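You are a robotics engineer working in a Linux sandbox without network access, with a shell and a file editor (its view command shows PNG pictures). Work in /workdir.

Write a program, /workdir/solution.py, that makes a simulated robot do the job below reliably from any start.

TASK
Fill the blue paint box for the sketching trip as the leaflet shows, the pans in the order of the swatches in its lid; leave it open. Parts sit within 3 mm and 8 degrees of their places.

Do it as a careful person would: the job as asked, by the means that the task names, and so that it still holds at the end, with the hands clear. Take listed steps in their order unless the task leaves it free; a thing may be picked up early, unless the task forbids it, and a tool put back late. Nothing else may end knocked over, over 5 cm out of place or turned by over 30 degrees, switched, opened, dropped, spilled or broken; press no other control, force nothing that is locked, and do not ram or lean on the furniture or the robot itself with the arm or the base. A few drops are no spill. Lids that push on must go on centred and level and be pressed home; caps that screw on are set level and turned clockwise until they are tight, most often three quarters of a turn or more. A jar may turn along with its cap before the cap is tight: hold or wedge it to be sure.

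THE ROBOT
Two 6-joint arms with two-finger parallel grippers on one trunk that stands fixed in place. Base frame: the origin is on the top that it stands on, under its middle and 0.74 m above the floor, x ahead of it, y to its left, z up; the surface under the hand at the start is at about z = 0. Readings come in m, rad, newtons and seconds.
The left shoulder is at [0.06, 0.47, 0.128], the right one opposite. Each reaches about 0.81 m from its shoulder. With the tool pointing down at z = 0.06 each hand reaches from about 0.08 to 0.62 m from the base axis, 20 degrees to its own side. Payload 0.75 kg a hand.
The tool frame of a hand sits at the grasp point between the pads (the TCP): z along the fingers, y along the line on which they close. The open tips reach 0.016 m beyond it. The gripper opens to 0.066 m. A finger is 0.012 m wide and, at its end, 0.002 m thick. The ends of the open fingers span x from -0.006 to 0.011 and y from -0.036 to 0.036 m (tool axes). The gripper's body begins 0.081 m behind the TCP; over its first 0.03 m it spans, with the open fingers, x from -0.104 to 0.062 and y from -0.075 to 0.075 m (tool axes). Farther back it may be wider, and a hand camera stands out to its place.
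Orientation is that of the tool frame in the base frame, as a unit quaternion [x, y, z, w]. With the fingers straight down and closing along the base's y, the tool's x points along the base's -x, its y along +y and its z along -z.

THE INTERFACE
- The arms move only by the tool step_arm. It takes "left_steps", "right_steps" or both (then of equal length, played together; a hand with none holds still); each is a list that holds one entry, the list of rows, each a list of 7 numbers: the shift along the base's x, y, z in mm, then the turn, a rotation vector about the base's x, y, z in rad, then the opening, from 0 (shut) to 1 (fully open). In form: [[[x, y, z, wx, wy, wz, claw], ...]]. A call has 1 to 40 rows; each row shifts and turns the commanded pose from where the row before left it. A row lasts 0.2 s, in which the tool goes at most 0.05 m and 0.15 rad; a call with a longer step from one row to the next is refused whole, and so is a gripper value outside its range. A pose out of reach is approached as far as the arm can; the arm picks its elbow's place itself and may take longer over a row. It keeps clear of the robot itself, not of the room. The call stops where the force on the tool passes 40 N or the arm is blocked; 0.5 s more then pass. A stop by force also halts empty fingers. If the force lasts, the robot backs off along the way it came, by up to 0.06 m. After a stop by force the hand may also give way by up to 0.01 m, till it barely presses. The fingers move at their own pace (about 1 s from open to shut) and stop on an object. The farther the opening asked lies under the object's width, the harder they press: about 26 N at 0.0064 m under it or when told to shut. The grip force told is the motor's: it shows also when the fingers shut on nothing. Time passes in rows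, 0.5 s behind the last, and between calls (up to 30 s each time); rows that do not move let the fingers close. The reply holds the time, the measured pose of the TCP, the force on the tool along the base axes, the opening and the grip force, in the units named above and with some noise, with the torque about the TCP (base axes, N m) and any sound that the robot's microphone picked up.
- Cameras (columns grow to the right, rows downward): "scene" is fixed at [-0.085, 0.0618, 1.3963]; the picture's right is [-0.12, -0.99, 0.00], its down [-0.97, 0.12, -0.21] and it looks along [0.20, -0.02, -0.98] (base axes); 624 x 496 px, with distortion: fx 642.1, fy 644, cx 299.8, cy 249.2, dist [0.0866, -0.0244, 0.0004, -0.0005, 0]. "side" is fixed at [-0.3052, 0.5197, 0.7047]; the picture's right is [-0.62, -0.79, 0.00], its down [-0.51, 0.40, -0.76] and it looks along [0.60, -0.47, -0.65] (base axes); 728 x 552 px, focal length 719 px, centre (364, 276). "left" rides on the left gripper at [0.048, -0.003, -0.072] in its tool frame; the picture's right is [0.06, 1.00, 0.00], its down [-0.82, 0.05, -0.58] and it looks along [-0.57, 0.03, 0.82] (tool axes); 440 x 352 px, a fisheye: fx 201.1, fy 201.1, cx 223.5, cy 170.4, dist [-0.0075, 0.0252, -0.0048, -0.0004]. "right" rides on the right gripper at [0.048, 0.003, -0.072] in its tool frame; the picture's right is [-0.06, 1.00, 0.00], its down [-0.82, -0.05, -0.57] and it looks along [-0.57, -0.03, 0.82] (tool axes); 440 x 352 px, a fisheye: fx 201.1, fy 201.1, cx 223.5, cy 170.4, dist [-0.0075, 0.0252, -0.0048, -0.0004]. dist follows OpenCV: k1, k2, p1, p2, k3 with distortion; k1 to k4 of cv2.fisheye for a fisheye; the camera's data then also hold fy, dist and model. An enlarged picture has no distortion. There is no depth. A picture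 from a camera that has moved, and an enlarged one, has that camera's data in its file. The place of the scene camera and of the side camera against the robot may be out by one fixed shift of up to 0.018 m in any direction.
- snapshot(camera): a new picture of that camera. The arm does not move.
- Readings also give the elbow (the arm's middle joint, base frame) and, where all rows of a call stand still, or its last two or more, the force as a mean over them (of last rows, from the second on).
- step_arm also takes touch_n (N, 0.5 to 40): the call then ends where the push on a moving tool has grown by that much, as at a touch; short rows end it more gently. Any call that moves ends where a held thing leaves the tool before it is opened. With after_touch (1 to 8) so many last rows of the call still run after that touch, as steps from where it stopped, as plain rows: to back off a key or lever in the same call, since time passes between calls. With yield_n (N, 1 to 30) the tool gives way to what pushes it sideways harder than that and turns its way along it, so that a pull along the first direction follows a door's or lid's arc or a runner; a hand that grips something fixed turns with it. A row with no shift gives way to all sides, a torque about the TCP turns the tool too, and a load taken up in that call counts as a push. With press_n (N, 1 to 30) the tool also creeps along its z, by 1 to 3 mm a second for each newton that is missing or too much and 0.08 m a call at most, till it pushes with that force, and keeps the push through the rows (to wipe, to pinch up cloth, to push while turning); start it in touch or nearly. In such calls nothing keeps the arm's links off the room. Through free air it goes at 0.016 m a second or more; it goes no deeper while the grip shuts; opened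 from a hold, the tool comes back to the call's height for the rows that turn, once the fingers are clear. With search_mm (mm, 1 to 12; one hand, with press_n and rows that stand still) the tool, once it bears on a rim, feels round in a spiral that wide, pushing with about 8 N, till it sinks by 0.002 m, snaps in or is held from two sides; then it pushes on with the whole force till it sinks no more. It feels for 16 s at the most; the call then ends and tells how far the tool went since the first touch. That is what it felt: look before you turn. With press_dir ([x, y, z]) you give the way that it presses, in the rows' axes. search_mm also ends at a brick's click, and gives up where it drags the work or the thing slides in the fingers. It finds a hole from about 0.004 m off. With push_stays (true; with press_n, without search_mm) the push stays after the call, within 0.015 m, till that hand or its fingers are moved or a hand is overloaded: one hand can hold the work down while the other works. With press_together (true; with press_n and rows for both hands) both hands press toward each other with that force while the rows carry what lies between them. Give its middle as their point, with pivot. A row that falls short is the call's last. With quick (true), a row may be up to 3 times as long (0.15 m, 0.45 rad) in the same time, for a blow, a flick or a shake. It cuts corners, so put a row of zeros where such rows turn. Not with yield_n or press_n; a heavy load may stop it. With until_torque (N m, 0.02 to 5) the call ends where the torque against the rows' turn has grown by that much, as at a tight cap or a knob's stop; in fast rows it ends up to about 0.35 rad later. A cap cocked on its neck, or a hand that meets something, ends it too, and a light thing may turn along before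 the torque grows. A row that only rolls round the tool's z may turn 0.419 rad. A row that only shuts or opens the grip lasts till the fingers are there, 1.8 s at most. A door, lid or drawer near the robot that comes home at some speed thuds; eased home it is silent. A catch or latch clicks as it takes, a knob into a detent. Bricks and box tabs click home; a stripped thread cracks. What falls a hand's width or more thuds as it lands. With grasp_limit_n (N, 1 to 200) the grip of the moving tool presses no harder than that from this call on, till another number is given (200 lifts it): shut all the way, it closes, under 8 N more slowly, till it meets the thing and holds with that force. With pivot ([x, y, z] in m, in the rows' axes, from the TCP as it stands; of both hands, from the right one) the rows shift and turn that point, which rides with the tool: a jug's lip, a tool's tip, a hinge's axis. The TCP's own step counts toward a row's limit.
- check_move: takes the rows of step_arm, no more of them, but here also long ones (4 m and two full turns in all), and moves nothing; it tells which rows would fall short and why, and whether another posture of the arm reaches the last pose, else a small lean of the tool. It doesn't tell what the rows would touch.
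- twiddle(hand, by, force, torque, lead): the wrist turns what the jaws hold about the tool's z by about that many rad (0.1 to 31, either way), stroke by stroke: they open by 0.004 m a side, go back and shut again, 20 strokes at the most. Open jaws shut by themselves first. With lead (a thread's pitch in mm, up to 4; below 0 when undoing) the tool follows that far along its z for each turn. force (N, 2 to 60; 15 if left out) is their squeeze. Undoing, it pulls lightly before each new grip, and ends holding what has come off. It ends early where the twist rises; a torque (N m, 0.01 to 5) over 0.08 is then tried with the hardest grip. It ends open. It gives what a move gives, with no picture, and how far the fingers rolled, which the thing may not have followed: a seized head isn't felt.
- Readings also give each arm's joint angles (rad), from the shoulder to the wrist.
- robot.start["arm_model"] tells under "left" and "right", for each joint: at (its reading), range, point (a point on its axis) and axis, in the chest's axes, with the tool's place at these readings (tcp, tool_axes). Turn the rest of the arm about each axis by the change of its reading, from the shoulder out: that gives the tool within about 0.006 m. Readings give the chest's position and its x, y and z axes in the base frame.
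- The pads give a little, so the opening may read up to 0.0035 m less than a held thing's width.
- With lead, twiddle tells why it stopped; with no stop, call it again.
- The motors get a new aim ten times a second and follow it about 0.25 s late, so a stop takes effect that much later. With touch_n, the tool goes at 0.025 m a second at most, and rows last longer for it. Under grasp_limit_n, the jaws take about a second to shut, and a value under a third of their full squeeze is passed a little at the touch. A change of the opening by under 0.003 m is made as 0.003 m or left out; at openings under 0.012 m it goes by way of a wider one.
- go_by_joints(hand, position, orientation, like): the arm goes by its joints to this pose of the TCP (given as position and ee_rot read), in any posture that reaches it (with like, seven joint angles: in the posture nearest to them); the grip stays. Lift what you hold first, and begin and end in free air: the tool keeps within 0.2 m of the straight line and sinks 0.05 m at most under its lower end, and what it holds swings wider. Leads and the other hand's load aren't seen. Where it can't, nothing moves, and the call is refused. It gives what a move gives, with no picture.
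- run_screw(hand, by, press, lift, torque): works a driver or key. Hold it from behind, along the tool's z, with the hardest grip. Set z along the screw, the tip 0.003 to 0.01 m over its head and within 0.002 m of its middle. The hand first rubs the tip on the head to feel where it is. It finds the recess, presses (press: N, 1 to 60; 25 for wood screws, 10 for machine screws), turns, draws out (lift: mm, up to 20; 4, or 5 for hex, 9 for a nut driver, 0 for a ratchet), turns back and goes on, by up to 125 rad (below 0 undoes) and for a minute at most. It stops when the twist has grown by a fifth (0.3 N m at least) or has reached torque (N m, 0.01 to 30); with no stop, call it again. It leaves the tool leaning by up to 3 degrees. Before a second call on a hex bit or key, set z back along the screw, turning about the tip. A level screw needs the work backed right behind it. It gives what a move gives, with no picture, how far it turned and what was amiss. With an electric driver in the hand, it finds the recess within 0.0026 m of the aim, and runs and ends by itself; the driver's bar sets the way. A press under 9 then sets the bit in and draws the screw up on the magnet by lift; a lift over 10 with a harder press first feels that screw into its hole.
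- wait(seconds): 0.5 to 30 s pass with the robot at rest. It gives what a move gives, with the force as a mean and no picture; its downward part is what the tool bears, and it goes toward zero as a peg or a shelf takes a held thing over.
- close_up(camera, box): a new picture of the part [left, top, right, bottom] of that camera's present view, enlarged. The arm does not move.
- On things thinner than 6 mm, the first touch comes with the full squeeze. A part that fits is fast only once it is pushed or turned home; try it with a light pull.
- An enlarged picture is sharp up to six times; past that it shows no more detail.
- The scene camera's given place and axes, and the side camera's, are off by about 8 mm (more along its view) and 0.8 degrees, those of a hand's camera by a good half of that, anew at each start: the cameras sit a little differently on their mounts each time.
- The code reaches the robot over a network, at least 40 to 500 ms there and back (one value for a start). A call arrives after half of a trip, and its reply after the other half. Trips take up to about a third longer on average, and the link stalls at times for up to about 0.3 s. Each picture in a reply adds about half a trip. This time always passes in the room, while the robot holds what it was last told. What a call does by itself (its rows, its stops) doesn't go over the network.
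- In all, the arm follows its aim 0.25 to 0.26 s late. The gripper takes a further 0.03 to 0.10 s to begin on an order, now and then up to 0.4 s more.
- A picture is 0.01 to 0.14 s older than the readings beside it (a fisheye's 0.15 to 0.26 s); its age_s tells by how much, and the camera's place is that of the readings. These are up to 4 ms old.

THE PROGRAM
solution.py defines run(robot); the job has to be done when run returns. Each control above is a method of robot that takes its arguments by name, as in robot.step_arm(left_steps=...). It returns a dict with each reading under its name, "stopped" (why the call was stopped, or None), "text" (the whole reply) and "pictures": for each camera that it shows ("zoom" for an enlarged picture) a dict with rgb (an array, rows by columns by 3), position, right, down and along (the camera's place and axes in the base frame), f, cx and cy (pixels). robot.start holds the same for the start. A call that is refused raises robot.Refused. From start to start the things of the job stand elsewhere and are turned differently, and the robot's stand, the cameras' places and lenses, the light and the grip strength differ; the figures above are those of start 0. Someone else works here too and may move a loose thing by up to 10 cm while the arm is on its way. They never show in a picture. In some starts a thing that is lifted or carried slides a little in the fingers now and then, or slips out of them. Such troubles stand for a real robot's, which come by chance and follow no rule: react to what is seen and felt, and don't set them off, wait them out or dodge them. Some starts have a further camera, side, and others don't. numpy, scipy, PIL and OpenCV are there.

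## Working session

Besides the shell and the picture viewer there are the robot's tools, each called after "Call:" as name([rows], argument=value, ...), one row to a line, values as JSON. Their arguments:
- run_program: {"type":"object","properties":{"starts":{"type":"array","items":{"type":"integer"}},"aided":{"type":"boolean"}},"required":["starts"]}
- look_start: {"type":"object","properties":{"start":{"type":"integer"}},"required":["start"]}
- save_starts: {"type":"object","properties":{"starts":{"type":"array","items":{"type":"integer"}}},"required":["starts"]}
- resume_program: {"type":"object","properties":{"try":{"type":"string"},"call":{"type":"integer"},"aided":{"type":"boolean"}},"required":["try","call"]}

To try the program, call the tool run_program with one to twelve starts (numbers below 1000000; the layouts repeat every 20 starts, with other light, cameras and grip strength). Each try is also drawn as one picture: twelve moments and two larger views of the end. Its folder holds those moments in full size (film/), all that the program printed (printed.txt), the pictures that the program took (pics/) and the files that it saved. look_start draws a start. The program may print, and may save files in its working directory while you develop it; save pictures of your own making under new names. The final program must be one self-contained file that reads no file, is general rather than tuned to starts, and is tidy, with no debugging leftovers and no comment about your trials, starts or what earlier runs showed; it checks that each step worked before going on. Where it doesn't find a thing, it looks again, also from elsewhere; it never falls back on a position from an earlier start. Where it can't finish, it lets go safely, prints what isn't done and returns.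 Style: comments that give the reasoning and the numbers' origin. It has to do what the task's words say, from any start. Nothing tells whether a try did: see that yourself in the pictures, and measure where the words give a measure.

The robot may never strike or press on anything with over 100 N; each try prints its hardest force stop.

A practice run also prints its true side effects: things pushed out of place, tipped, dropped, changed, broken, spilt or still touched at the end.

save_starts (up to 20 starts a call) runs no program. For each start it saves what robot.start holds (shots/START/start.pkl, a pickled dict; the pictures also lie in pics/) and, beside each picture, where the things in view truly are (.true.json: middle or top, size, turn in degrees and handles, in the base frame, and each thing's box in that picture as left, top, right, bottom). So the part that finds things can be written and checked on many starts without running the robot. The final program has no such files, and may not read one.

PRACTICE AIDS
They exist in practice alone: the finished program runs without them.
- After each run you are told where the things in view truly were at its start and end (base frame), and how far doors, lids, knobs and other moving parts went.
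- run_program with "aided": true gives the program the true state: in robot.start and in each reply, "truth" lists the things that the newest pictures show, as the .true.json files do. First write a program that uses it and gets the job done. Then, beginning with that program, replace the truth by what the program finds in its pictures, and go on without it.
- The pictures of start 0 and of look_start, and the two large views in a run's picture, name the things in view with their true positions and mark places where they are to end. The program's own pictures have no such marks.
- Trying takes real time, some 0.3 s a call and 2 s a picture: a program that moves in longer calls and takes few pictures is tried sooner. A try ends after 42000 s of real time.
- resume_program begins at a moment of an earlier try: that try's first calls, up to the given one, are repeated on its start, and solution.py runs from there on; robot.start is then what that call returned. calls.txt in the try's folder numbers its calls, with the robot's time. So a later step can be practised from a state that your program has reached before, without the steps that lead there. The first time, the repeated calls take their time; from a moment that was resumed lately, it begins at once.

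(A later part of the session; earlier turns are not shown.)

```bash
cd /workdir; cat src/50_parts.py
```

```text
# ---------------------------------------------------------------------------
# The parts. A part's frame lies in the middle of its underside and has the
# box's axes once the part is in its place. Sizes and colours were measured in
# enlarged pictures.
# ---------------------------------------------------------------------------

WOOD = np.array([185.0, 142.0, 97.0])       # the table; pictures are balanced so that it has this colour
PATCH = block_corners(np.linspace(-4, 4, 5), np.linspace(-6, 6, 7), (0,))


def wood_colour(rgb):
    """The table's colour among these pixels."""
    r, g, b = rgb.reshape(-1, 3).T + 1.0
    woody = (g / r > 0.6) & (g / r < 0.92) & (b / g > 0.45) & (b / g < 0.9) & (r > 50)
    return np.median(rgb.reshape(-1, 3)[woody], 0) if woody.sum() > 300 else WOOD


def colour_at(view, points):
    """The balanced colour of a patch; black if none of it is in sight."""
    colours = view.colours(points)
    return np.median(colours, 0) * WOOD / wood_colour(view.rgb) if len(colours) else np.zeros(3)


def tint(rgb):
    """Two numbers for hue and saturation, and a small one for brightness, which shade changes."""
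    r, g, b = np.moveaxis(np.asarray(rgb, np.float32), -1, 0)
    total = r + g + b + 40
    return np.stack([(r - 2 * g + b) / total, (r - b) / total, 0.15 * np.log(total)], -1)


def likeness(rgb, colour):
    """1 where the picture has this colour, falling to 0 where it is as far from it as the table."""
    return np.clip(1 - norm(tint(rgb) - tint(colour)) / norm(tint(WOOD) - tint(colour)), 0, 1)


def paint_mismatch(seen, swatch):
    """How unlike a swatch a paint looks. Paint is glossy, which adds up to 15 % of white light."""
    light = (np.asarray(swatch) / 255) ** 2.2 + np.linspace(0, 0.15, 7)[:, None] * (1, 1, 1.15)
    return norm(tint(np.minimum(255 * light ** (1 / 2.2), 265)) - tint(seen)).min()


class Shape:
    """A kind of part: how it is found, measured, gripped and put in. By default a cuboid of one colour."""

    name, size, colour = "", None, None
    long = False            # held near one end, and too thin for the hand's camera to tell its height
    period = np.pi          # it looks the same when turned by this
    rest_height = 0.0       # of its underside, where it lies ready
    pocket_size, depth = None, 6.0
    tip_height = 7.5        # of the fingertips on it: 1.5 mm above the insert once it is in
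    # Its way in. Each side is lower than the opposite one by `fall`, which still leaves it room in the
    # pocket. It comes down off the middle by `offset`, three times the arm's usual error, till its
    # low corner is `dip` deep; it slides, is pressed `sink` deeper, and keeps `last_tilt` of its tilt.
    fall, offset, dip, sink, last_tilt = 3.2, 2.3, 3.2, 3.0, 0.0
    force = 12.0            # N
    least_score = 0.4       # for a find from above
    cell = 1.6              # mm per pixel of the top view in which it is sought
    innermost = True        # it has no edges inside its outline
    starts = [(0, 0, 0)]    # shifts from which its outline is sought

    def distance(self, x, y):
        """Distance from the outline as seen from above, below zero inside."""
        return np.maximum(abs(x) - self.size[0] / 2, abs(y) - self.size[1] / 2)

    def corners(self, margin=0.0):
        x, y, z = self.size
        return block_corners((-x / 2 - margin, x / 2 + margin), (-y / 2 - margin, y / 2 + margin), (0, z))

    def foot(self):
        """Points round its underside."""
        return self.corners()[::2]

    def width(self, hold):
        """Its size between the fingers, where the tool has this pose in its frame."""
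        return self.size[np.argmax(abs(hold[:2, 1]))]

    def pocket_edges(self):
        """Its empty pocket, which is darker than the insert's top."""
        return rect_edges(np.zeros(3), self.pocket_size)

    def pattern(self, rgb, x, y):
        """Feature layers of a top view, and their templates."""
        d = self.distance(x, y)
        return [likeness(rgb, self.colour)], [mean_of(d < -1) - mean_of((d > 2) & (d < 9))]

    def image(self, view):
        """What rises at its outline. Green against red and blue is the same on wood, white and black."""
        own = tint(self.colour)[0]
        return -np.sign(own) * tint(cv2.GaussianBlur(view.rgb, (0, 0), 1.4))[..., 0] / 0.025

    def edges(self, eye, size):
        """Its outline as seen from eye, when the fingers have squeezed it to this size."""
        return outline(block_creases(size, size[2], 1.9, 1.0), 1.9, eye)

    def measure(self, view, guess, spread, size=None, sunk=-np.inf):
        """Its pose in a close view, where the guess is good to about 4 mm. What lies below `sunk` is hidden."""
        image = self.image(view)
        scale = view.focal[0] / norm(view.camera[:3, 3] - guess[:3, 3])
        spread = np.array(spread) * ([1] * 5 + [1 if self.period else 0.01])

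        def edges(eye):
            samples = self.edges(eye, size or self.size)
            return samples[samples[:, 0, 2] > sunk]

        searches = [(shift, 2, False) for shift in self.starts if (np.abs(shift) <= spread[:3]).all()]
        searches += [((0, 0, 0), 6, True)] * self.innermost
        fits = [fit_edges(view, image, edges, guess @ pose(shift), guess, spread,
                          [*np.geomspace(max(scale * reach, 5), 4, 5), 3], innermost)
                for shift, reach, innermost in searches]
        return max(fits, key=lambda fit: fit.count)

    def grips(self):
        """Where along its x the fingers may close on it, the tool's yaw, and how much that counts against it.

        The box has room for fingers at its short sides; at the long ones, the next part is in their way.
        """
        return [(0.0, 0.0, 0.0), (0.0, np.pi, 0.0), (0.0, np.pi / 2, 0.5), (0.0, -np.pi / 2, 0.5)]

    def alike(self):
        """The turns after which it fits its pocket all the same."""
        return [0.0, np.pi]

    def low_corners(self):
        """Which corner may lead the way into the pocket."""
        return [(-1, 1), (-1, -1), (1, 1), (1, -1)]

    def on_white(self, colour):
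        """The shape to look for where it lies on the box, given the colour that it had on the table."""
        return self


class Patch(Shape):
    """A part's coloured top alone, since a light rim doesn't show on the box."""

    least_score, cell = 0.25, 0.8

    def __init__(self, shape, colour):
        self.size, self.period, self.distance, self.colour = shape.size, shape.period, shape.distance, colour


class Pan(Shape):
    name, size, cell = "pan", (19.0, 30.0, 12.0), 0.8
    pocket_size, depth, tip_height, force = (20.0, 31.0), 5.0, 6.3, 20.0
    fall, dip = 2.2, 2.3
    paint = block_creases((17.25, 28.05, 0.6), 12.0, 0.0, 2.0)

    def pattern(self, rgb, x, y):
        # Whatever the paint, a thin white rim runs round it.
        pale = np.log(rgb.min(2) + 30)
        ridge = np.minimum(cv2.morphologyEx(pale, cv2.MORPH_TOPHAT, np.ones((5, 5))), 0.3) / 0.3
        d = self.distance(x, y) + 0.5
        return [ridge], [mean_of(abs(d) < 0.6) - mean_of((abs(d) > 2) & (abs(d) < 5))]

    def image(self, view):
        return np.log(cv2.GaussianBlur(view.rgb, (0, 0), 1.2).min(2) + 30) / 0.06

    def edges(self, eye, size):
        # The paint's border shows against the rim, whatever lies behind the pan.
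        return outline(self.paint, 0.0, eye)

    def on_white(self, colour):
        return Patch(self, colour)


class Cup(Shape):
    name, size, colour, period, cell = "cup", (36.0, 36.0, 22.0), (125, 127, 125), 0.0, 0.8
    depth, tip_height, force, least_score = 11.0, 13.0, 8.0, 0.5
    fall, dip = 2.5, 2.8
    innermost, starts = False, block_corners((-3, 0, 3), (-3, 0, 3), (0,))
    rim = np.vstack([ring_edges(UP * 22, diameter, 60) for diameter in (36.0, 31.3)])

    def distance(self, x, y):
        return np.hypot(x, y) - self.size[0] / 2

    def foot(self):
        return ring_edges(np.zeros(3), self.size[0], 16)[:, 0]

    def pocket_edges(self):
        return ring_edges(np.zeros(3), 37.2)

    def pattern(self, rgb, x, y):
        # A grey disc with a light rim.
        d = self.distance(x, y)
        pale = np.log(rgb.min(2) + 30)
        ridge = np.minimum(cv2.morphologyEx(pale, cv2.MORPH_TOPHAT, np.ones((7, 7))), 0.2) / 0.2
        return ([likeness(rgb, self.colour), ridge],
                [(mean_of(d < -1) - mean_of((d > 4) & (d < 12))) / 2,
                 (mean_of(abs(d + 1) < 0.8) - mean_of(abs(abs(d + 1) - 4) < 1.5)) / 2])

    def image(self, view):
        return colourfulness(view)

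    def edges(self, eye, size):
        return self.rim

    def grips(self):
        return [(0.0, yaw, 0.0) for yaw in np.arange(0, 360, 30) * DEG]

    def alike(self):
        return np.arange(0, 360, 30) * DEG

    def on_white(self, colour):
        return Patch(self, colour)


class Block(Shape):
    name, size, colour = "blotting block", (22.0, 40.0, 20.0), (232, 190, 50)
    pocket_size, depth, tip_height, force, least_score = (23.4, 41.4), 9.0, 11.0, 6.0, 0.5

    def edges(self, eye, size):
        # Seen at a slant, its sides are as pale as the table, so only its rounded top counts.
        top = block_creases((*size[:2], 3.8), size[2], 1.9, 1.0)
        return outline(top, 1.9, eye)


class Eraser(Shape):
    name, size, colour = "eraser", (18.0, 36.0, 14.0), (235, 140, 125)
    pocket_size, least_score = (19.4, 37.4), 0.3


class Pen(Shape):
    name, size, colour, long, period = "pen", (129.0, 9.5, 9.5), (42, 40, 38), True, 2 * np.pi
    pocket_size, depth, rest_height, force = (132.3, 11.6), 4.5, 10.3, 20.0
    tip_height = 2.0       # the fingers reach under its axis
    # It gives way in the fingers, so its far end is pressed onto the groove's floor. The fingers
    # don't fit into the groove, so the near end drops in when they open.
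    fall, offset, dip, sink, last_tilt = 10.0, 4.0, 7.0, 0.0, 0.65
    mark_colour, mark_span, mark_borders = (230, 115, 30), (23.4, 28.4), (24.5, 27.3)
    innermost, starts = False, block_corners((-4, -2, 0, 2, 4), (-2, 0, 2), (0,))

    def pattern(self, rgb, x, y):
        # A thin bar, with a mark of another colour that tells its ends apart.
        bar = self.distance(x, y) < -1.5
        mark = bar & (x > self.mark_span[0]) & (x < self.mark_span[1])
        body = bar & ~mark
        flanks = (abs(abs(y) - 11) < 3.5) & (abs(x) < self.size[0] / 2)
        beyond = (abs(abs(x) - self.size[0] / 2 - 7) < 5) & (abs(y) < 4)
        return ([likeness(rgb, self.colour), likeness(rgb, self.mark_colour)],
                [0.85 * mean_of(body) - 0.7 * mean_of(flanks) - 0.15 * mean_of(beyond),
                 0.15 * (mean_of(mark) - mean_of(body))])

    def image(self, view):
        return colourfulness(view)

    def edges(self, eye, size):
        # Its sides, but for the end at the camera, where the black fingers are; the discs in which
        # its tapered ends finish; and the borders of its mark. All only where they face the camera.
        x, y = np.eye(3)[:2]
        radius = self.size[1] / 2
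        eye = eye - UP * radius
        near = x * np.sign(eye[0])
        out = np.roll(ring_edges(np.zeros(3), 2.0, 48)[:, 0], 1, 1)
        facing = out @ unit(eye * (0, 1, 1))

        def ring(centre, r):
            return np.stack([centre + r * out, np.cross(x, out), np.broadcast_to(x, out.shape)], 1)

        sides = np.array([[s * near, x, k * y, k * y] for s in np.linspace(-58, 34, 20) for k in (-1, 1)])
        end = near * self.size[0] / 2
        edges = np.vstack([outline(sides, radius, eye), ring(end, 0.8 * radius)[abs(facing) > 0.45],
                           ring(-end, 0.8 * radius)[facing > 0.45],
                           *[ring(s * x, radius)[facing > 0.45] for s in self.mark_borders]])
        edges[:, 0] += UP * radius
        return edges

    def grips(self):
        # Its middle lies sunk in a rest 70 mm wide, so it is taken near an end, with the camera looking along it.
        return [(50.0, np.pi, 0.0), (-50.0, 0.0, 0.0)]

    def alike(self):
        return [0.0]

    def low_corners(self):
        # Being round, it finds the middle of its groove by itself.
        return [(-1, 0), (1, 0)]


class Brush(Pen):
    name, colour = "brush", (45, 95, 62)
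    mark_colour, mark_span, mark_borders = (165, 122, 38), (1.9, 65.0), (1.9,)


class Case(Shape):
    """The box with its open lid, as an obstacle."""

    size = (*np.ptp(BOX_OUTLINE, axis=1), BOX_TOP)
    place = pose((*np.mean(BOX_OUTLINE, 1), -BOX_TOP))       # in the box's frame


PAN, CUP, BLOCK, ERASER, PEN, BRUSH = SHAPES = Pan(), Cup(), Block(), Eraser(), Pen(), Brush()


class Find:
    """Something on the table that looks like a part."""

    def __init__(self, shape, T, score=1.0, colour=None):
        self.shape, self.pose, self.score, self.colour = shape, T, score, colour

    def repeats(self, other, within):
        return self.shape is other.shape and norm(self.pose[:2, 3] - other.pose[:2, 3]) < within

    def distance(self, points):
        """How far points are from it, sideways or above."""
        x, y, z = apply(inv(self.pose), points).T
        return np.maximum(self.shape.distance(x, y), z - self.shape.size[2])


def spot(view, shapes, centre, radius, height=None):
    """Look for these shapes round a point, at the height where they lie ready or at the given one."""
    finds = []
    for shape in shapes:
        cell, z = shape.cell, height or shape.rest_height
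        xs, ys = (np.arange(c - radius, c + radius, cell) for c in centre[:2])
        rgb, seen = view.from_above(xs, ys, z + shape.size[2])
        if not seen.any():
            continue
        rgb = rgb * (WOOD / wood_colour(rgb[seen][::7])).astype(np.float32)
        rgb[~seen] = WOOD
        span = np.hypot(*shape.size[:2])
        half = int((span / 2 + 14) / cell)
        x, y = np.meshgrid(*[np.arange(-half, half + 1) * cell] * 2)
        # From one angle to the next, the far corner moves by two cells.
        score, angle = best_match(*shape.pattern(rgb, x, y), np.arange(0, shape.period + 1e-6, 4 * cell / span))
        peaks = (score == cv2.dilate(score, np.ones((half, half)))) & (score > shape.least_score) & seen
        for i, j in zip(*np.nonzero(peaks)):
            colour = np.median(rgb[max(i - 6, 0):i + 7, max(j - 6, 0):j + 7].reshape(-1, 3), 0)
            finds.append(Find(shape, flat(xs[j], ys[i], z, angle[i, j]), score[i, j], colour))
    return finds
```

```bash
cd /workdir; cat src/60_arm.py src/70_room.py
```

```text
# ---------------------------------------------------------------------------
# Moving one arm, and looking with its camera.
# ---------------------------------------------------------------------------

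FULL_OPENING = 66.0
FINGER_GAP = 4.5       # between an open finger and a part: twice what the arm lands off at worst
FAST, SLOW, CREEP = 40.0, 10.0, 4.0       # mm per row of 0.2 s


class Trouble(Exception):
    """A step didn't work out; the caller decides how to go on."""


# Points on the gripper, in the tool's frame: the rail, the camera, the bracket opposite, the wrist.
HAND_POINTS = np.vstack([
    block_corners((-28, 0, 28), (-75, -38, 0, 38, 75), (-81, -125)),
    block_corners((45, 66), (-16, 16), (-62, -110)),
    block_corners((-65, -104), (-28, 28), (-81, -140)),
    block_corners((-40, 0, 40), (-45, 0, 45), (-170, -230)),
    block_corners((-12, 18), (-55, 55), (-35,)),
])


def fingertip_points(opening):
    """Points on the outside of both fingers' last 15 mm, in the tool's frame."""
    return np.array([(x, side * (opening / 2 + y), z) for z, y in ((16, 2.5), (11, 5.5), (6, 8.5), (1, 11.5))
                     for x in (-3, 3.3, 10) for side in (-1, 1)])


def finger_corners(opening, side):
    """A hull round one finger in the tool's frame: a wedge from the tip back to the rail."""
    sections = ((16, (-2, 9), 2.5), (-6, (-6, 13), 16), (-30, (-11, 18), 36), (-62, (-18, 24), 36))
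    return np.array([(x, side * (opening / 2 + y), z) for z, xs, thick in sections for x in xs for y in (0, thick)])


def fingertip_edges(opening):
    """The outline of the fingers' inner faces toward the tip, where the camera sees past them."""
    end, flank = np.array([1.0, 0, 0]), unit(np.array([-0.178, 0, -1.0]))
    rows = []
    for y in (-opening / 2, opening / 2):
        corner = np.array([-1.7, y, 16.0])
        rows += [[corner + s * end, end, UP] for s in np.linspace(1, 9, 12)]
        rows += [[corner + s * flank, flank, -end] for s in np.linspace(2, 30, 20)]
    return np.array(rows)


class Arm:
    """The joints are soft and stick: each follows its command only beyond a dead band.

    So every move starts from the readings, and where a joint turns round, the command
    first crosses that band.
    """

    def __init__(self, robot, side):
        self.robot, self.side, self.reply = robot, side, robot.start
        self.lens = View(robot.start["pictures"][side])
        self.kin = Kinematics(side, inv(self.read_pose()) @ self.lens.told)
        self.way = np.zeros(6)              # the direction in which each joint last moved
        self.goal = self.joints()           # where the last move should have ended
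        self.asked_opening = FULL_OPENING
        self.settled = True
        self.held = self.hold = None        # the shape between the fingers, and the tool's pose in its frame

    def read_pose(self):
        return pose(1000 * np.array(self.reply[self.side + "_position"]),
                    Rotation.from_quat(self.reply[self.side + "_ee_rot"]).as_rotvec())

    def joints(self):
        return self.kin.inverse(self.read_pose())

    def tool(self):
        return self.kin.true_tool(self.joints())

    def opening(self):
        return 1000 * self.reply[self.side + "_gripper_width"]

    def reach_margin(self, T):
        """How far (rad) the joints would be from their ends, a straight elbow and a straight wrist."""
        q = self.kin.readings_for(T)
        return min((q - JOINT_RANGE[:, 0]).min(), (JOINT_RANGE[:, 1] - q).min(), q[2] - UPPER_BEND - 0.3, q[4] - 0.3)

    def base_clearance(self, T):
        """How far the hand would be from the 100 mm round the shoulder that the robot keeps clear, by its readings."""
        points = apply(self.kin.forward(self.kin.readings_for(T)), HAND_POINTS)
        return norm((points - self.kin.shoulder)[:, :2]).min() - 100

    def command_for(self, q, way):
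        """The command under which the joints come to rest at q, having moved in these directions.

        The bands' half widths were measured by rocking each joint. The shoulder's grows
        with its load, and gravity shifts it by about its own half width.
        """
        band = np.array([0.0025, 0.001 + 0.034 * abs(self.kin.load(q)[0]), 0.0055, 0.0028, 0.0022, 0.0028])
        return self.kin.forward(q + (way - np.eye(6)[1]) * band)

    def between(self, q0, q1, step):
        """Joint angles along the straight line, turning as the joints would, so that none passes its end."""
        p0, p1 = self.kin.forward(q0)[:3, 3], self.kin.forward(q1)[:3, 3]
        count = int(max(norm(p1 - p0) / step, abs(q1 - q0).max() / (step / 300))) + 1
        path = []
        for s in np.arange(1, count) / count:
            T = self.kin.forward(q0 + s * (q1 - q0))
            T[:3, 3] = p0 + s * (p1 - p0)
            path.append(self.kin.inverse(T))
        return path + [q1]

    def send(self, rows, **options):
        rows = [[*map(float, row), self.asked_opening / FULL_OPENING] for row in rows]
        self.settled = False
        for first in range(0, len(rows), 40):
            self.reply = self.robot.step_arm(**{self.side + "_steps": [rows[first:first + 40]]}, **options)
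            if self.reply["stopped"]:
                raise Trouble(f"the {self.side} arm was stopped: {self.reply['stopped']}")

    def move(self, *legs, touching=False):
        """Take the true tool through poses, each given with its speed.

        While it touches something, it goes on from its last goal, so that the push doesn't pile up.
        """
        q = self.goal if touching else self.joints()
        command, rows = self.command_for(q, self.way), []
        for T, step in legs:
            for q_next in self.between(q, self.kin.readings_for(T), step):
                self.way = np.where(abs(q_next - q) > 5e-4, np.sign(q_next - q), self.way)
                q, before, command = q_next, command, self.command_for(q_next, self.way)
                row = np.r_[command[:3, 3] - before[:3, 3], turn_of(command @ inv(before))]
                pieces = int(max(norm(row[:3]) / 49, norm(row[3:]) / 0.148)) + 1
                rows += [row / pieces] * pieces
            if step > SLOW:
                rows.append(np.zeros(6))       # or the lagging arm would cut the corner
        self.goal = q
        self.send(rows)

    def miss(self, T):
        """How far the fingertips are from where T has them."""
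        return (self.tool() @ TIP - T @ TIP)[:3, 3]

    def descend(self, T, heights):
        """Come down over T in stages. Joints that keep turning one way follow best, and each stage corrects the last."""
        for height in heights:
            self.move((moved(T, UP * height), CREEP))

    def lift(self, height):
        """Straight up from a touch, the first 3 mm slowly."""
        here = self.tool()
        self.move((moved(here, UP * 3), CREEP), (moved(here, UP * height), SLOW), touching=True)

    def open_to(self, opening):
        self.asked_opening = min(opening, FULL_OPENING)
        self.send([np.zeros(6)])

    def grip(self, shape, T):
        """Close on the part that lies at T; the fingers push it to their middle."""
        self.asked_opening = 0.0
        self.send([np.zeros(6)] * 2, grasp_limit_n=shape.force)
        self.held, self.hold = shape, inv(T) @ self.tool()
        self.hold = self.hold @ pose((0, inv(self.hold)[1, 3], 0))

    def holds(self):
        """Whether the opening fits the part. Sponge gives by up to a quarter."""
        return self.held is not None and 0.7 < self.opening() / self.held.width(self.hold) < 1.1

    def held_pose(self):
        return self.tool() @ inv(self.hold)

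    def held_size(self):
        size = list(self.held.size)
        across = np.argmax(abs(self.hold[:2, 1]))
        size[across] = min(size[across], self.opening() + 0.5)
        return size

    def release(self):
        self.open_to(self.held.width(self.hold) + 2 * FINGER_GAP)
        self.held = None

    def settle(self):
        """Let the arm come to rest: a picture is up to 0.26 s older than the readings that go with it."""
        if not self.settled:
            self.reply, self.settled = self.robot.wait(seconds=0.5), True

    def look(self, points=None, margin=6):
        """The hand camera's whole picture, or the part of it round these world points, enlarged."""
        self.settle()
        if points is None:
            picture = self.robot.snapshot(camera=self.side)["pictures"][self.side]
        else:
            self.lens.camera = self.tool() @ self.kin.mount()
            # Enlarged pictures have a plain lens, which stretches too much beyond this range.
            pixels = np.clip(self.lens.project(points), (90, 15), (355, 260))
            box = np.r_[pixels.min(0) - margin, pixels.max(0) + margin]
            picture = self.robot.close_up(camera=self.side, box=box.tolist())["pictures"]["zoom"]
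        view = View(picture)
        view.joints = self.kin.inverse(view.told @ inv(self.kin.told_mount))
        view.tool = self.kin.true_tool(view.joints)
        view.camera = view.tool @ self.kin.mount()
        for side in (-1, 1):
            view.hide(apply(view.tool, finger_corners(self.opening(), side)))
        return view

    def find_fingertips(self):
        """Learn where the camera sits from where the open fingers are in its picture."""
        edges = fingertip_edges(self.opening())
        view = self.look(apply(self.tool(), edges[:, 0]), margin=22)
        view.hidden[:] = 0
        light = cv2.GaussianBlur(view.rgb, (0, 0), 0.8).max(2)
        black = np.percentile(light, 8) + 10
        image = np.clip(light / black, 1.2, 2.4) / 0.4
        fit = fit_edges(view, image, edges, view.tool, view.tool, [6, 4, 8] + [1e-4] * 3, (40, 25, 12, 6, 3, 2))
        if fit.share > 0.6:
            self.kin.seen_mount = inv(fit.pose) @ view.camera
        return fit.share > 0.6
# ---------------------------------------------------------------------------
# The room: where the box is, what lies on the table, and what stands in the
# arms' way. The world's frame is that of the scene camera, levelled on the box.
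# ---------------------------------------------------------------------------

LEAFLET_SIZE, LEAFLET_LEAN = (420.0, 297.0), 29 * DEG       # an A3 sheet on a stand behind the lid
LEAFLET_SLOPE = np.array([0, np.sin(LEAFLET_LEAN), np.cos(LEAFLET_LEAN)])
LEAFLET_CORNERS = [(x * LEAFLET_SIZE[0], 0, 0) + s * LEAFLET_SIZE[1] * LEAFLET_SLOPE
                   for x in (-0.5, 0.5) for s in (0, 1)]


def find_leaflet(view, box):
    """The middle of the leaflet's foot, with the box's axes: it is greyer than the table and the wall."""
    x, half = np.array([1.0, 0, 0]), LEAFLET_SIZE[0] / 2
    foot = [[s * x, x, LEAFLET_SLOPE] for s in np.linspace(5 - half, half - 5, 80)]
    sides = [[side * half * x + s * LEAFLET_SLOPE, LEAFLET_SLOPE, -side * x]
             for side in (-1, 1) for s in np.linspace(5, 180, 30)]
    rgb = cv2.GaussianBlur(view.rgb, (0, 0), 0.7)
    rgb *= WOOD / wood_colour(view.from_above(np.arange(50, 500, 5.0), np.arange(-400, 400, 5.0), 0)[0])
    grey = np.clip((rgb[..., 2] + 10) / (rgb[..., 0] + 10), 0.55, 0.8) / 0.1
    view.hide(apply(box, block_corners(*BOX_OUTLINE, (-BOX_TOP, 2))), 2)
    nearest = box @ pose((0, BOX_OUTLINE[1][1], -BOX_TOP))
    fits = [fit_edges(view, grey, np.array(foot + sides), nearest @ pose((dx, dy, 0)), nearest,
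                      [80, 80, 0.1, 1e-3, 1e-3, 0.2], (20, 20, 10, 5, 2))
            for dx in (-50, 0, 50) for dy in (20, 70)]
    best = max(fits, key=lambda fit: fit.count)
    return best.pose if best.share > 0.5 else nearest


class Part:
    """One step of the leaflet."""

    def __init__(self, name, shape, pocket):
        self.name, self.shape = name, shape
        self.swatch = self.colour = None        # its colour in the lid, and its own once it has been picked up
        self.mouth = pose((*pocket, 0.0))       # in the box's frame
        self.seat = moved(self.mouth, -UP * shape.depth)
        self.placed = False
        self.failures = []                      # the arms and low corners with which it didn't go in

    def entering(self, corner, height, shift, tilt=1.0):
        """Its pose in the box's frame with one corner low, at this height and shifted toward that corner."""
        slope = tilt * self.shape.fall * np.array(corner) / self.shape.size[:2]
        T = pose(turn=(-slope[1], slope[0], 0))
        lowest = apply(T, self.shape.foot())[:, 2].min()
        return self.mouth @ moved(T, (*(shift * np.array(corner)), height - lowest))


def leaflet_steps():
    parts = [Part(f"paint pan {i + 1}", PAN, pocket) for i, pocket in enumerate(PAN_POCKETS)]
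    parts += [Part(f"water cup {i + 1}", CUP, pocket) for i, pocket in enumerate(CUP_POCKETS)]
    return parts + [Part(shape.name, shape, pocket) for shape, pocket in (
        (BLOCK, BLOCK_POCKET), (ERASER, ERASER_POCKET), (PEN, PEN_POCKET), (BRUSH, BRUSH_POCKET))]


class Room:
    def __init__(self, robot):
        self.robot = robot
        self.camera = self.box = self.leaflet = None
        self.whole_view = self.box_view = None
        self.empty_box = None           # its pose and a view of it, from before anything was put in
        self.parts = leaflet_steps()
        self.origin = np.zeros(3)       # the robot's own
        self.finds = []                 # loose things that look like parts
        self.mistakes = []              # finds that a closer look didn't bear out

    def clearance(self, points):
        """How far the nearest of these points is from the leaflet, the wall, the mast and the arms' bases."""
        x, y, z = apply(inv(self.leaflet), points).T
        sheet = np.maximum(abs(x) - LEAFLET_SIZE[0] / 2, z * LEAFLET_SLOPE[1] - y * LEAFLET_SLOPE[2])
        wall = LEAFLET_SIZE[1] * LEAFLET_SLOPE[1] - y       # no nearer than the top of the leaning sheet
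        x, y, z = (points - self.origin).T
        # The mast leans back from a foot; each arm stands on a turret on a low plate.
        mast = np.minimum(np.hypot(x + 0.25 * (z - 70), y) - 20, np.maximum(np.hypot(x, y) - 48, z - 110))
        out = np.hypot(x - 60, abs(y) - 470)
        bases = np.minimum(np.maximum(out - 60, z - 170), np.maximum(out - 105, z - 20))
        return min(sheet.min(), wall.min(), mast.min(), bases.min())

    def case(self):
        return Find(Case(), self.box @ Case.place)

    def box_distance(self, points):
        """How far points are from the box and its lid as seen from above, below zero on them."""
        return self.case().distance(points * (1, 1, 0) - UP * 1e3)

    def on_box(self, find):
        return self.box_distance(find.pose[:3, 3]) < 0

    def on_insert(self, find):
        return (abs(apply(inv(self.box), find.pose[:3, 3])[:2]) < np.array(INSERT_SIZE) / 2 + 3).all()

    def waiting(self, shape=None):
        return [part for part in self.parts if not part.placed and shape in (None, part.shape)]

    def strays(self):
        """The parts that have been picked up and aren't in their places."""
        return [part for part in self.waiting() if part.colour is not None]

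    def placed_things(self):
        return [Find(part.shape, self.box @ part.seat) for part in self.parts if part.placed]

    def box_edges(self):
        """Where the insert's top borders on something darker: at its rim and at the empty pockets."""
        pockets = [shifted(part.shape.pocket_edges(), part.mouth[:3, 3]) for part in self.waiting()]
        return np.vstack([inward(INSERT_RIM), *pockets])

    def look(self, points=None):
        """The scene camera's whole picture, or the part round these world points, enlarged."""
        if points is None:
            return View(self.robot.snapshot(camera="scene")["pictures"]["scene"], self.camera)
        pixels = np.clip(self.whole_view.project(points), 0, self.whole_view.hidden.shape[::-1])
        if np.ptp(pixels, axis=0).min() < 12:
            return None
        box = np.r_[pixels.min(0), pixels.max(0)].tolist()
        return View(self.robot.close_up(camera="scene", box=box)["pictures"]["zoom"], self.camera)

    def find_box(self):
        """Find the box from above. The first time, it also shows how the scene camera is really tilted."""
        first = self.camera is None
        # Full, it is hard to tell from the leaflet behind its lid; but it won't have been turned round.
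        angles = np.arange(0, 360, 3) * DEG if first else yaw_of(self.box) + np.arange(-90, 90, 3) * DEG
        for _ in range(3):
            whole = self.whole_view = self.look()
            guess = search_box(whole, np.arange(-100, 700, 4.0), np.arange(-450, 450, 4.0), angles)
            view = self.look(apply(guess, block_corners((-130, 130), (-95, 245), (0,))))
            spread = [20, 20, 25, 0.015, 0.015, 0.05] if first else [20, 20, 0.1, 1e-3, 1e-3, 0.05]
            fit = rough_box(view, self.box_edges(), guess, spread, (24, 12, 6)) if view else Fit(guess)
            note("find_box", round(fit.share, 2), fit.count, twist_of(fit.pose))  #DBG
            if fit.share > 0.3:
                self.box, self.box_view = upright(fit.pose, BOX_TOP), view
                if first:
                    self.camera = whole.camera = view.camera = self.box @ inv(fit.pose) @ view.camera
                    self.leaflet = find_leaflet(whole, self.box)
                return
        raise Trouble("the paint box can't be seen")

    def read_swatches(self):
        """The colours in the lid, row by row from the left, are those of the pans."""
        self.empty_box = self.box, self.box_view
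        for part, centre in zip(self.parts, SWATCHES):
            part.swatch = colour_at(self.box_view, apply(self.box, centre + PATCH))

    def add(self, find):
        """Note a find. Of two in one place the clearer stays; each closer look that failed counts against it."""
        find.score -= 0.15 * sum(find.repeats(other, 6) for other in self.mistakes)
        twins = [other for other in self.finds if find.repeats(other, 18)]
        if all(find.score > other.score for other in twins) and find.score > find.shape.least_score:
            self.finds = [other for other in self.finds if other not in twins] + [find]

    def gather(self, view, centre, radius):
        """Add what this view shows on the table to the finds."""
        view.hide(apply(self.leaflet, LEAFLET_CORNERS))       # it shows pictures of all the parts
        for find in spot(view, filter(self.waiting, SHAPES), centre, radius):
            if not self.on_box(find) and self.clearance(find.pose[None, :3, 3]) > 0:
                self.add(find)

    def gather_strays(self):
        """Add the parts that have come to lie on the box, where it looks other than it did when empty."""
        empty_pose, empty_view = self.empty_box
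        for part in self.strays():
            shape = part.shape
            for find in spot(self.box_view, [shape.on_white(part.colour)], self.case().pose[:3, 3], 190, BOX_TOP):
                find = Find(shape, find.pose, find.score + 0.5, find.colour)
                if self.on_box(find) and not any(find.repeats(thing, 6) for thing in self.placed_things()):
                    top = apply(find.pose, PATCH + UP * shape.size[2])
                    before = colour_at(empty_view, apply(empty_pose @ inv(self.box), top))
                    if abs(np.log((colour_at(self.box_view, top) + 20) / (before + 20))).max() > 0.2:
                        self.add(find)

    def survey(self):
        """Look for the missing parts all over the table and the box, in enlarged pictures from above."""
        self.finds = []
        self.gather_strays()
        for x in (50, 290, 530):
            for y in (-420, -140, 140, 420):
                view = self.look(block_corners((x - 160, x + 160), (y - 180, y + 180), (0,)))
                if view:
                    self.gather(view, (x, y), 220)

    def in_place(self, parts):
        """Those of the parts that lie in their pockets as seen from above. A pen has 2 mm of play at each end."""
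        view, good = self.look(apply(self.box, INSERT_CORNERS)), []
        box = fit_edges(view, paleness(view), self.box_edges(), self.box, self.box,
                        [2, 2, 0.1, 1e-3, 1e-3, 0.02], (4, 2, 1.5)).pose
        for part in parts:
            seat = box @ part.seat
            fit = part.shape.measure(view, seat, [4, 4, 0.3, 0.003, 0.003, 0.05], sunk=part.shape.depth)
            x, y, _ = abs(apply(inv(seat), fit.pose[:3, 3]))
            note("   in place", part.name, round(fit.share, 2), twist_of(inv(seat) @ fit.pose) * DG)  #DBG
            if fit.share > 0.6 and x < (2.7 if part.shape.long else 1.8) and y < 1.8:
                good.append(part)
        keep("end", view=view, B=box)  #DBG
        return good

    def bare_places(self, radius):
        """Points of the table with nothing but wood within this radius, nearest to the box's front first."""
        xs, ys = np.arange(40, 560, 4.0), np.arange(-420, 420, 4.0)
        rgb, seen = self.whole_view.from_above(xs, ys, 0.0)
        wooden = seen & (norm(tint(rgb) - tint(wood_colour(rgb))) < 0.09)
        rows, columns = np.nonzero(4 * cv2.distanceTransform(wooden.astype(np.uint8), cv2.DIST_L2, 3)[::6, ::6] > radius)
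        points = np.c_[xs[6 * columns], ys[6 * rows], 0 * rows]
        free = self.box_distance(points) > radius
        for find in self.finds:
            free &= find.distance(points) > radius
        return sorted(points[free], key=lambda point: norm(point - apply(self.box, (0, -100, 0))))
```

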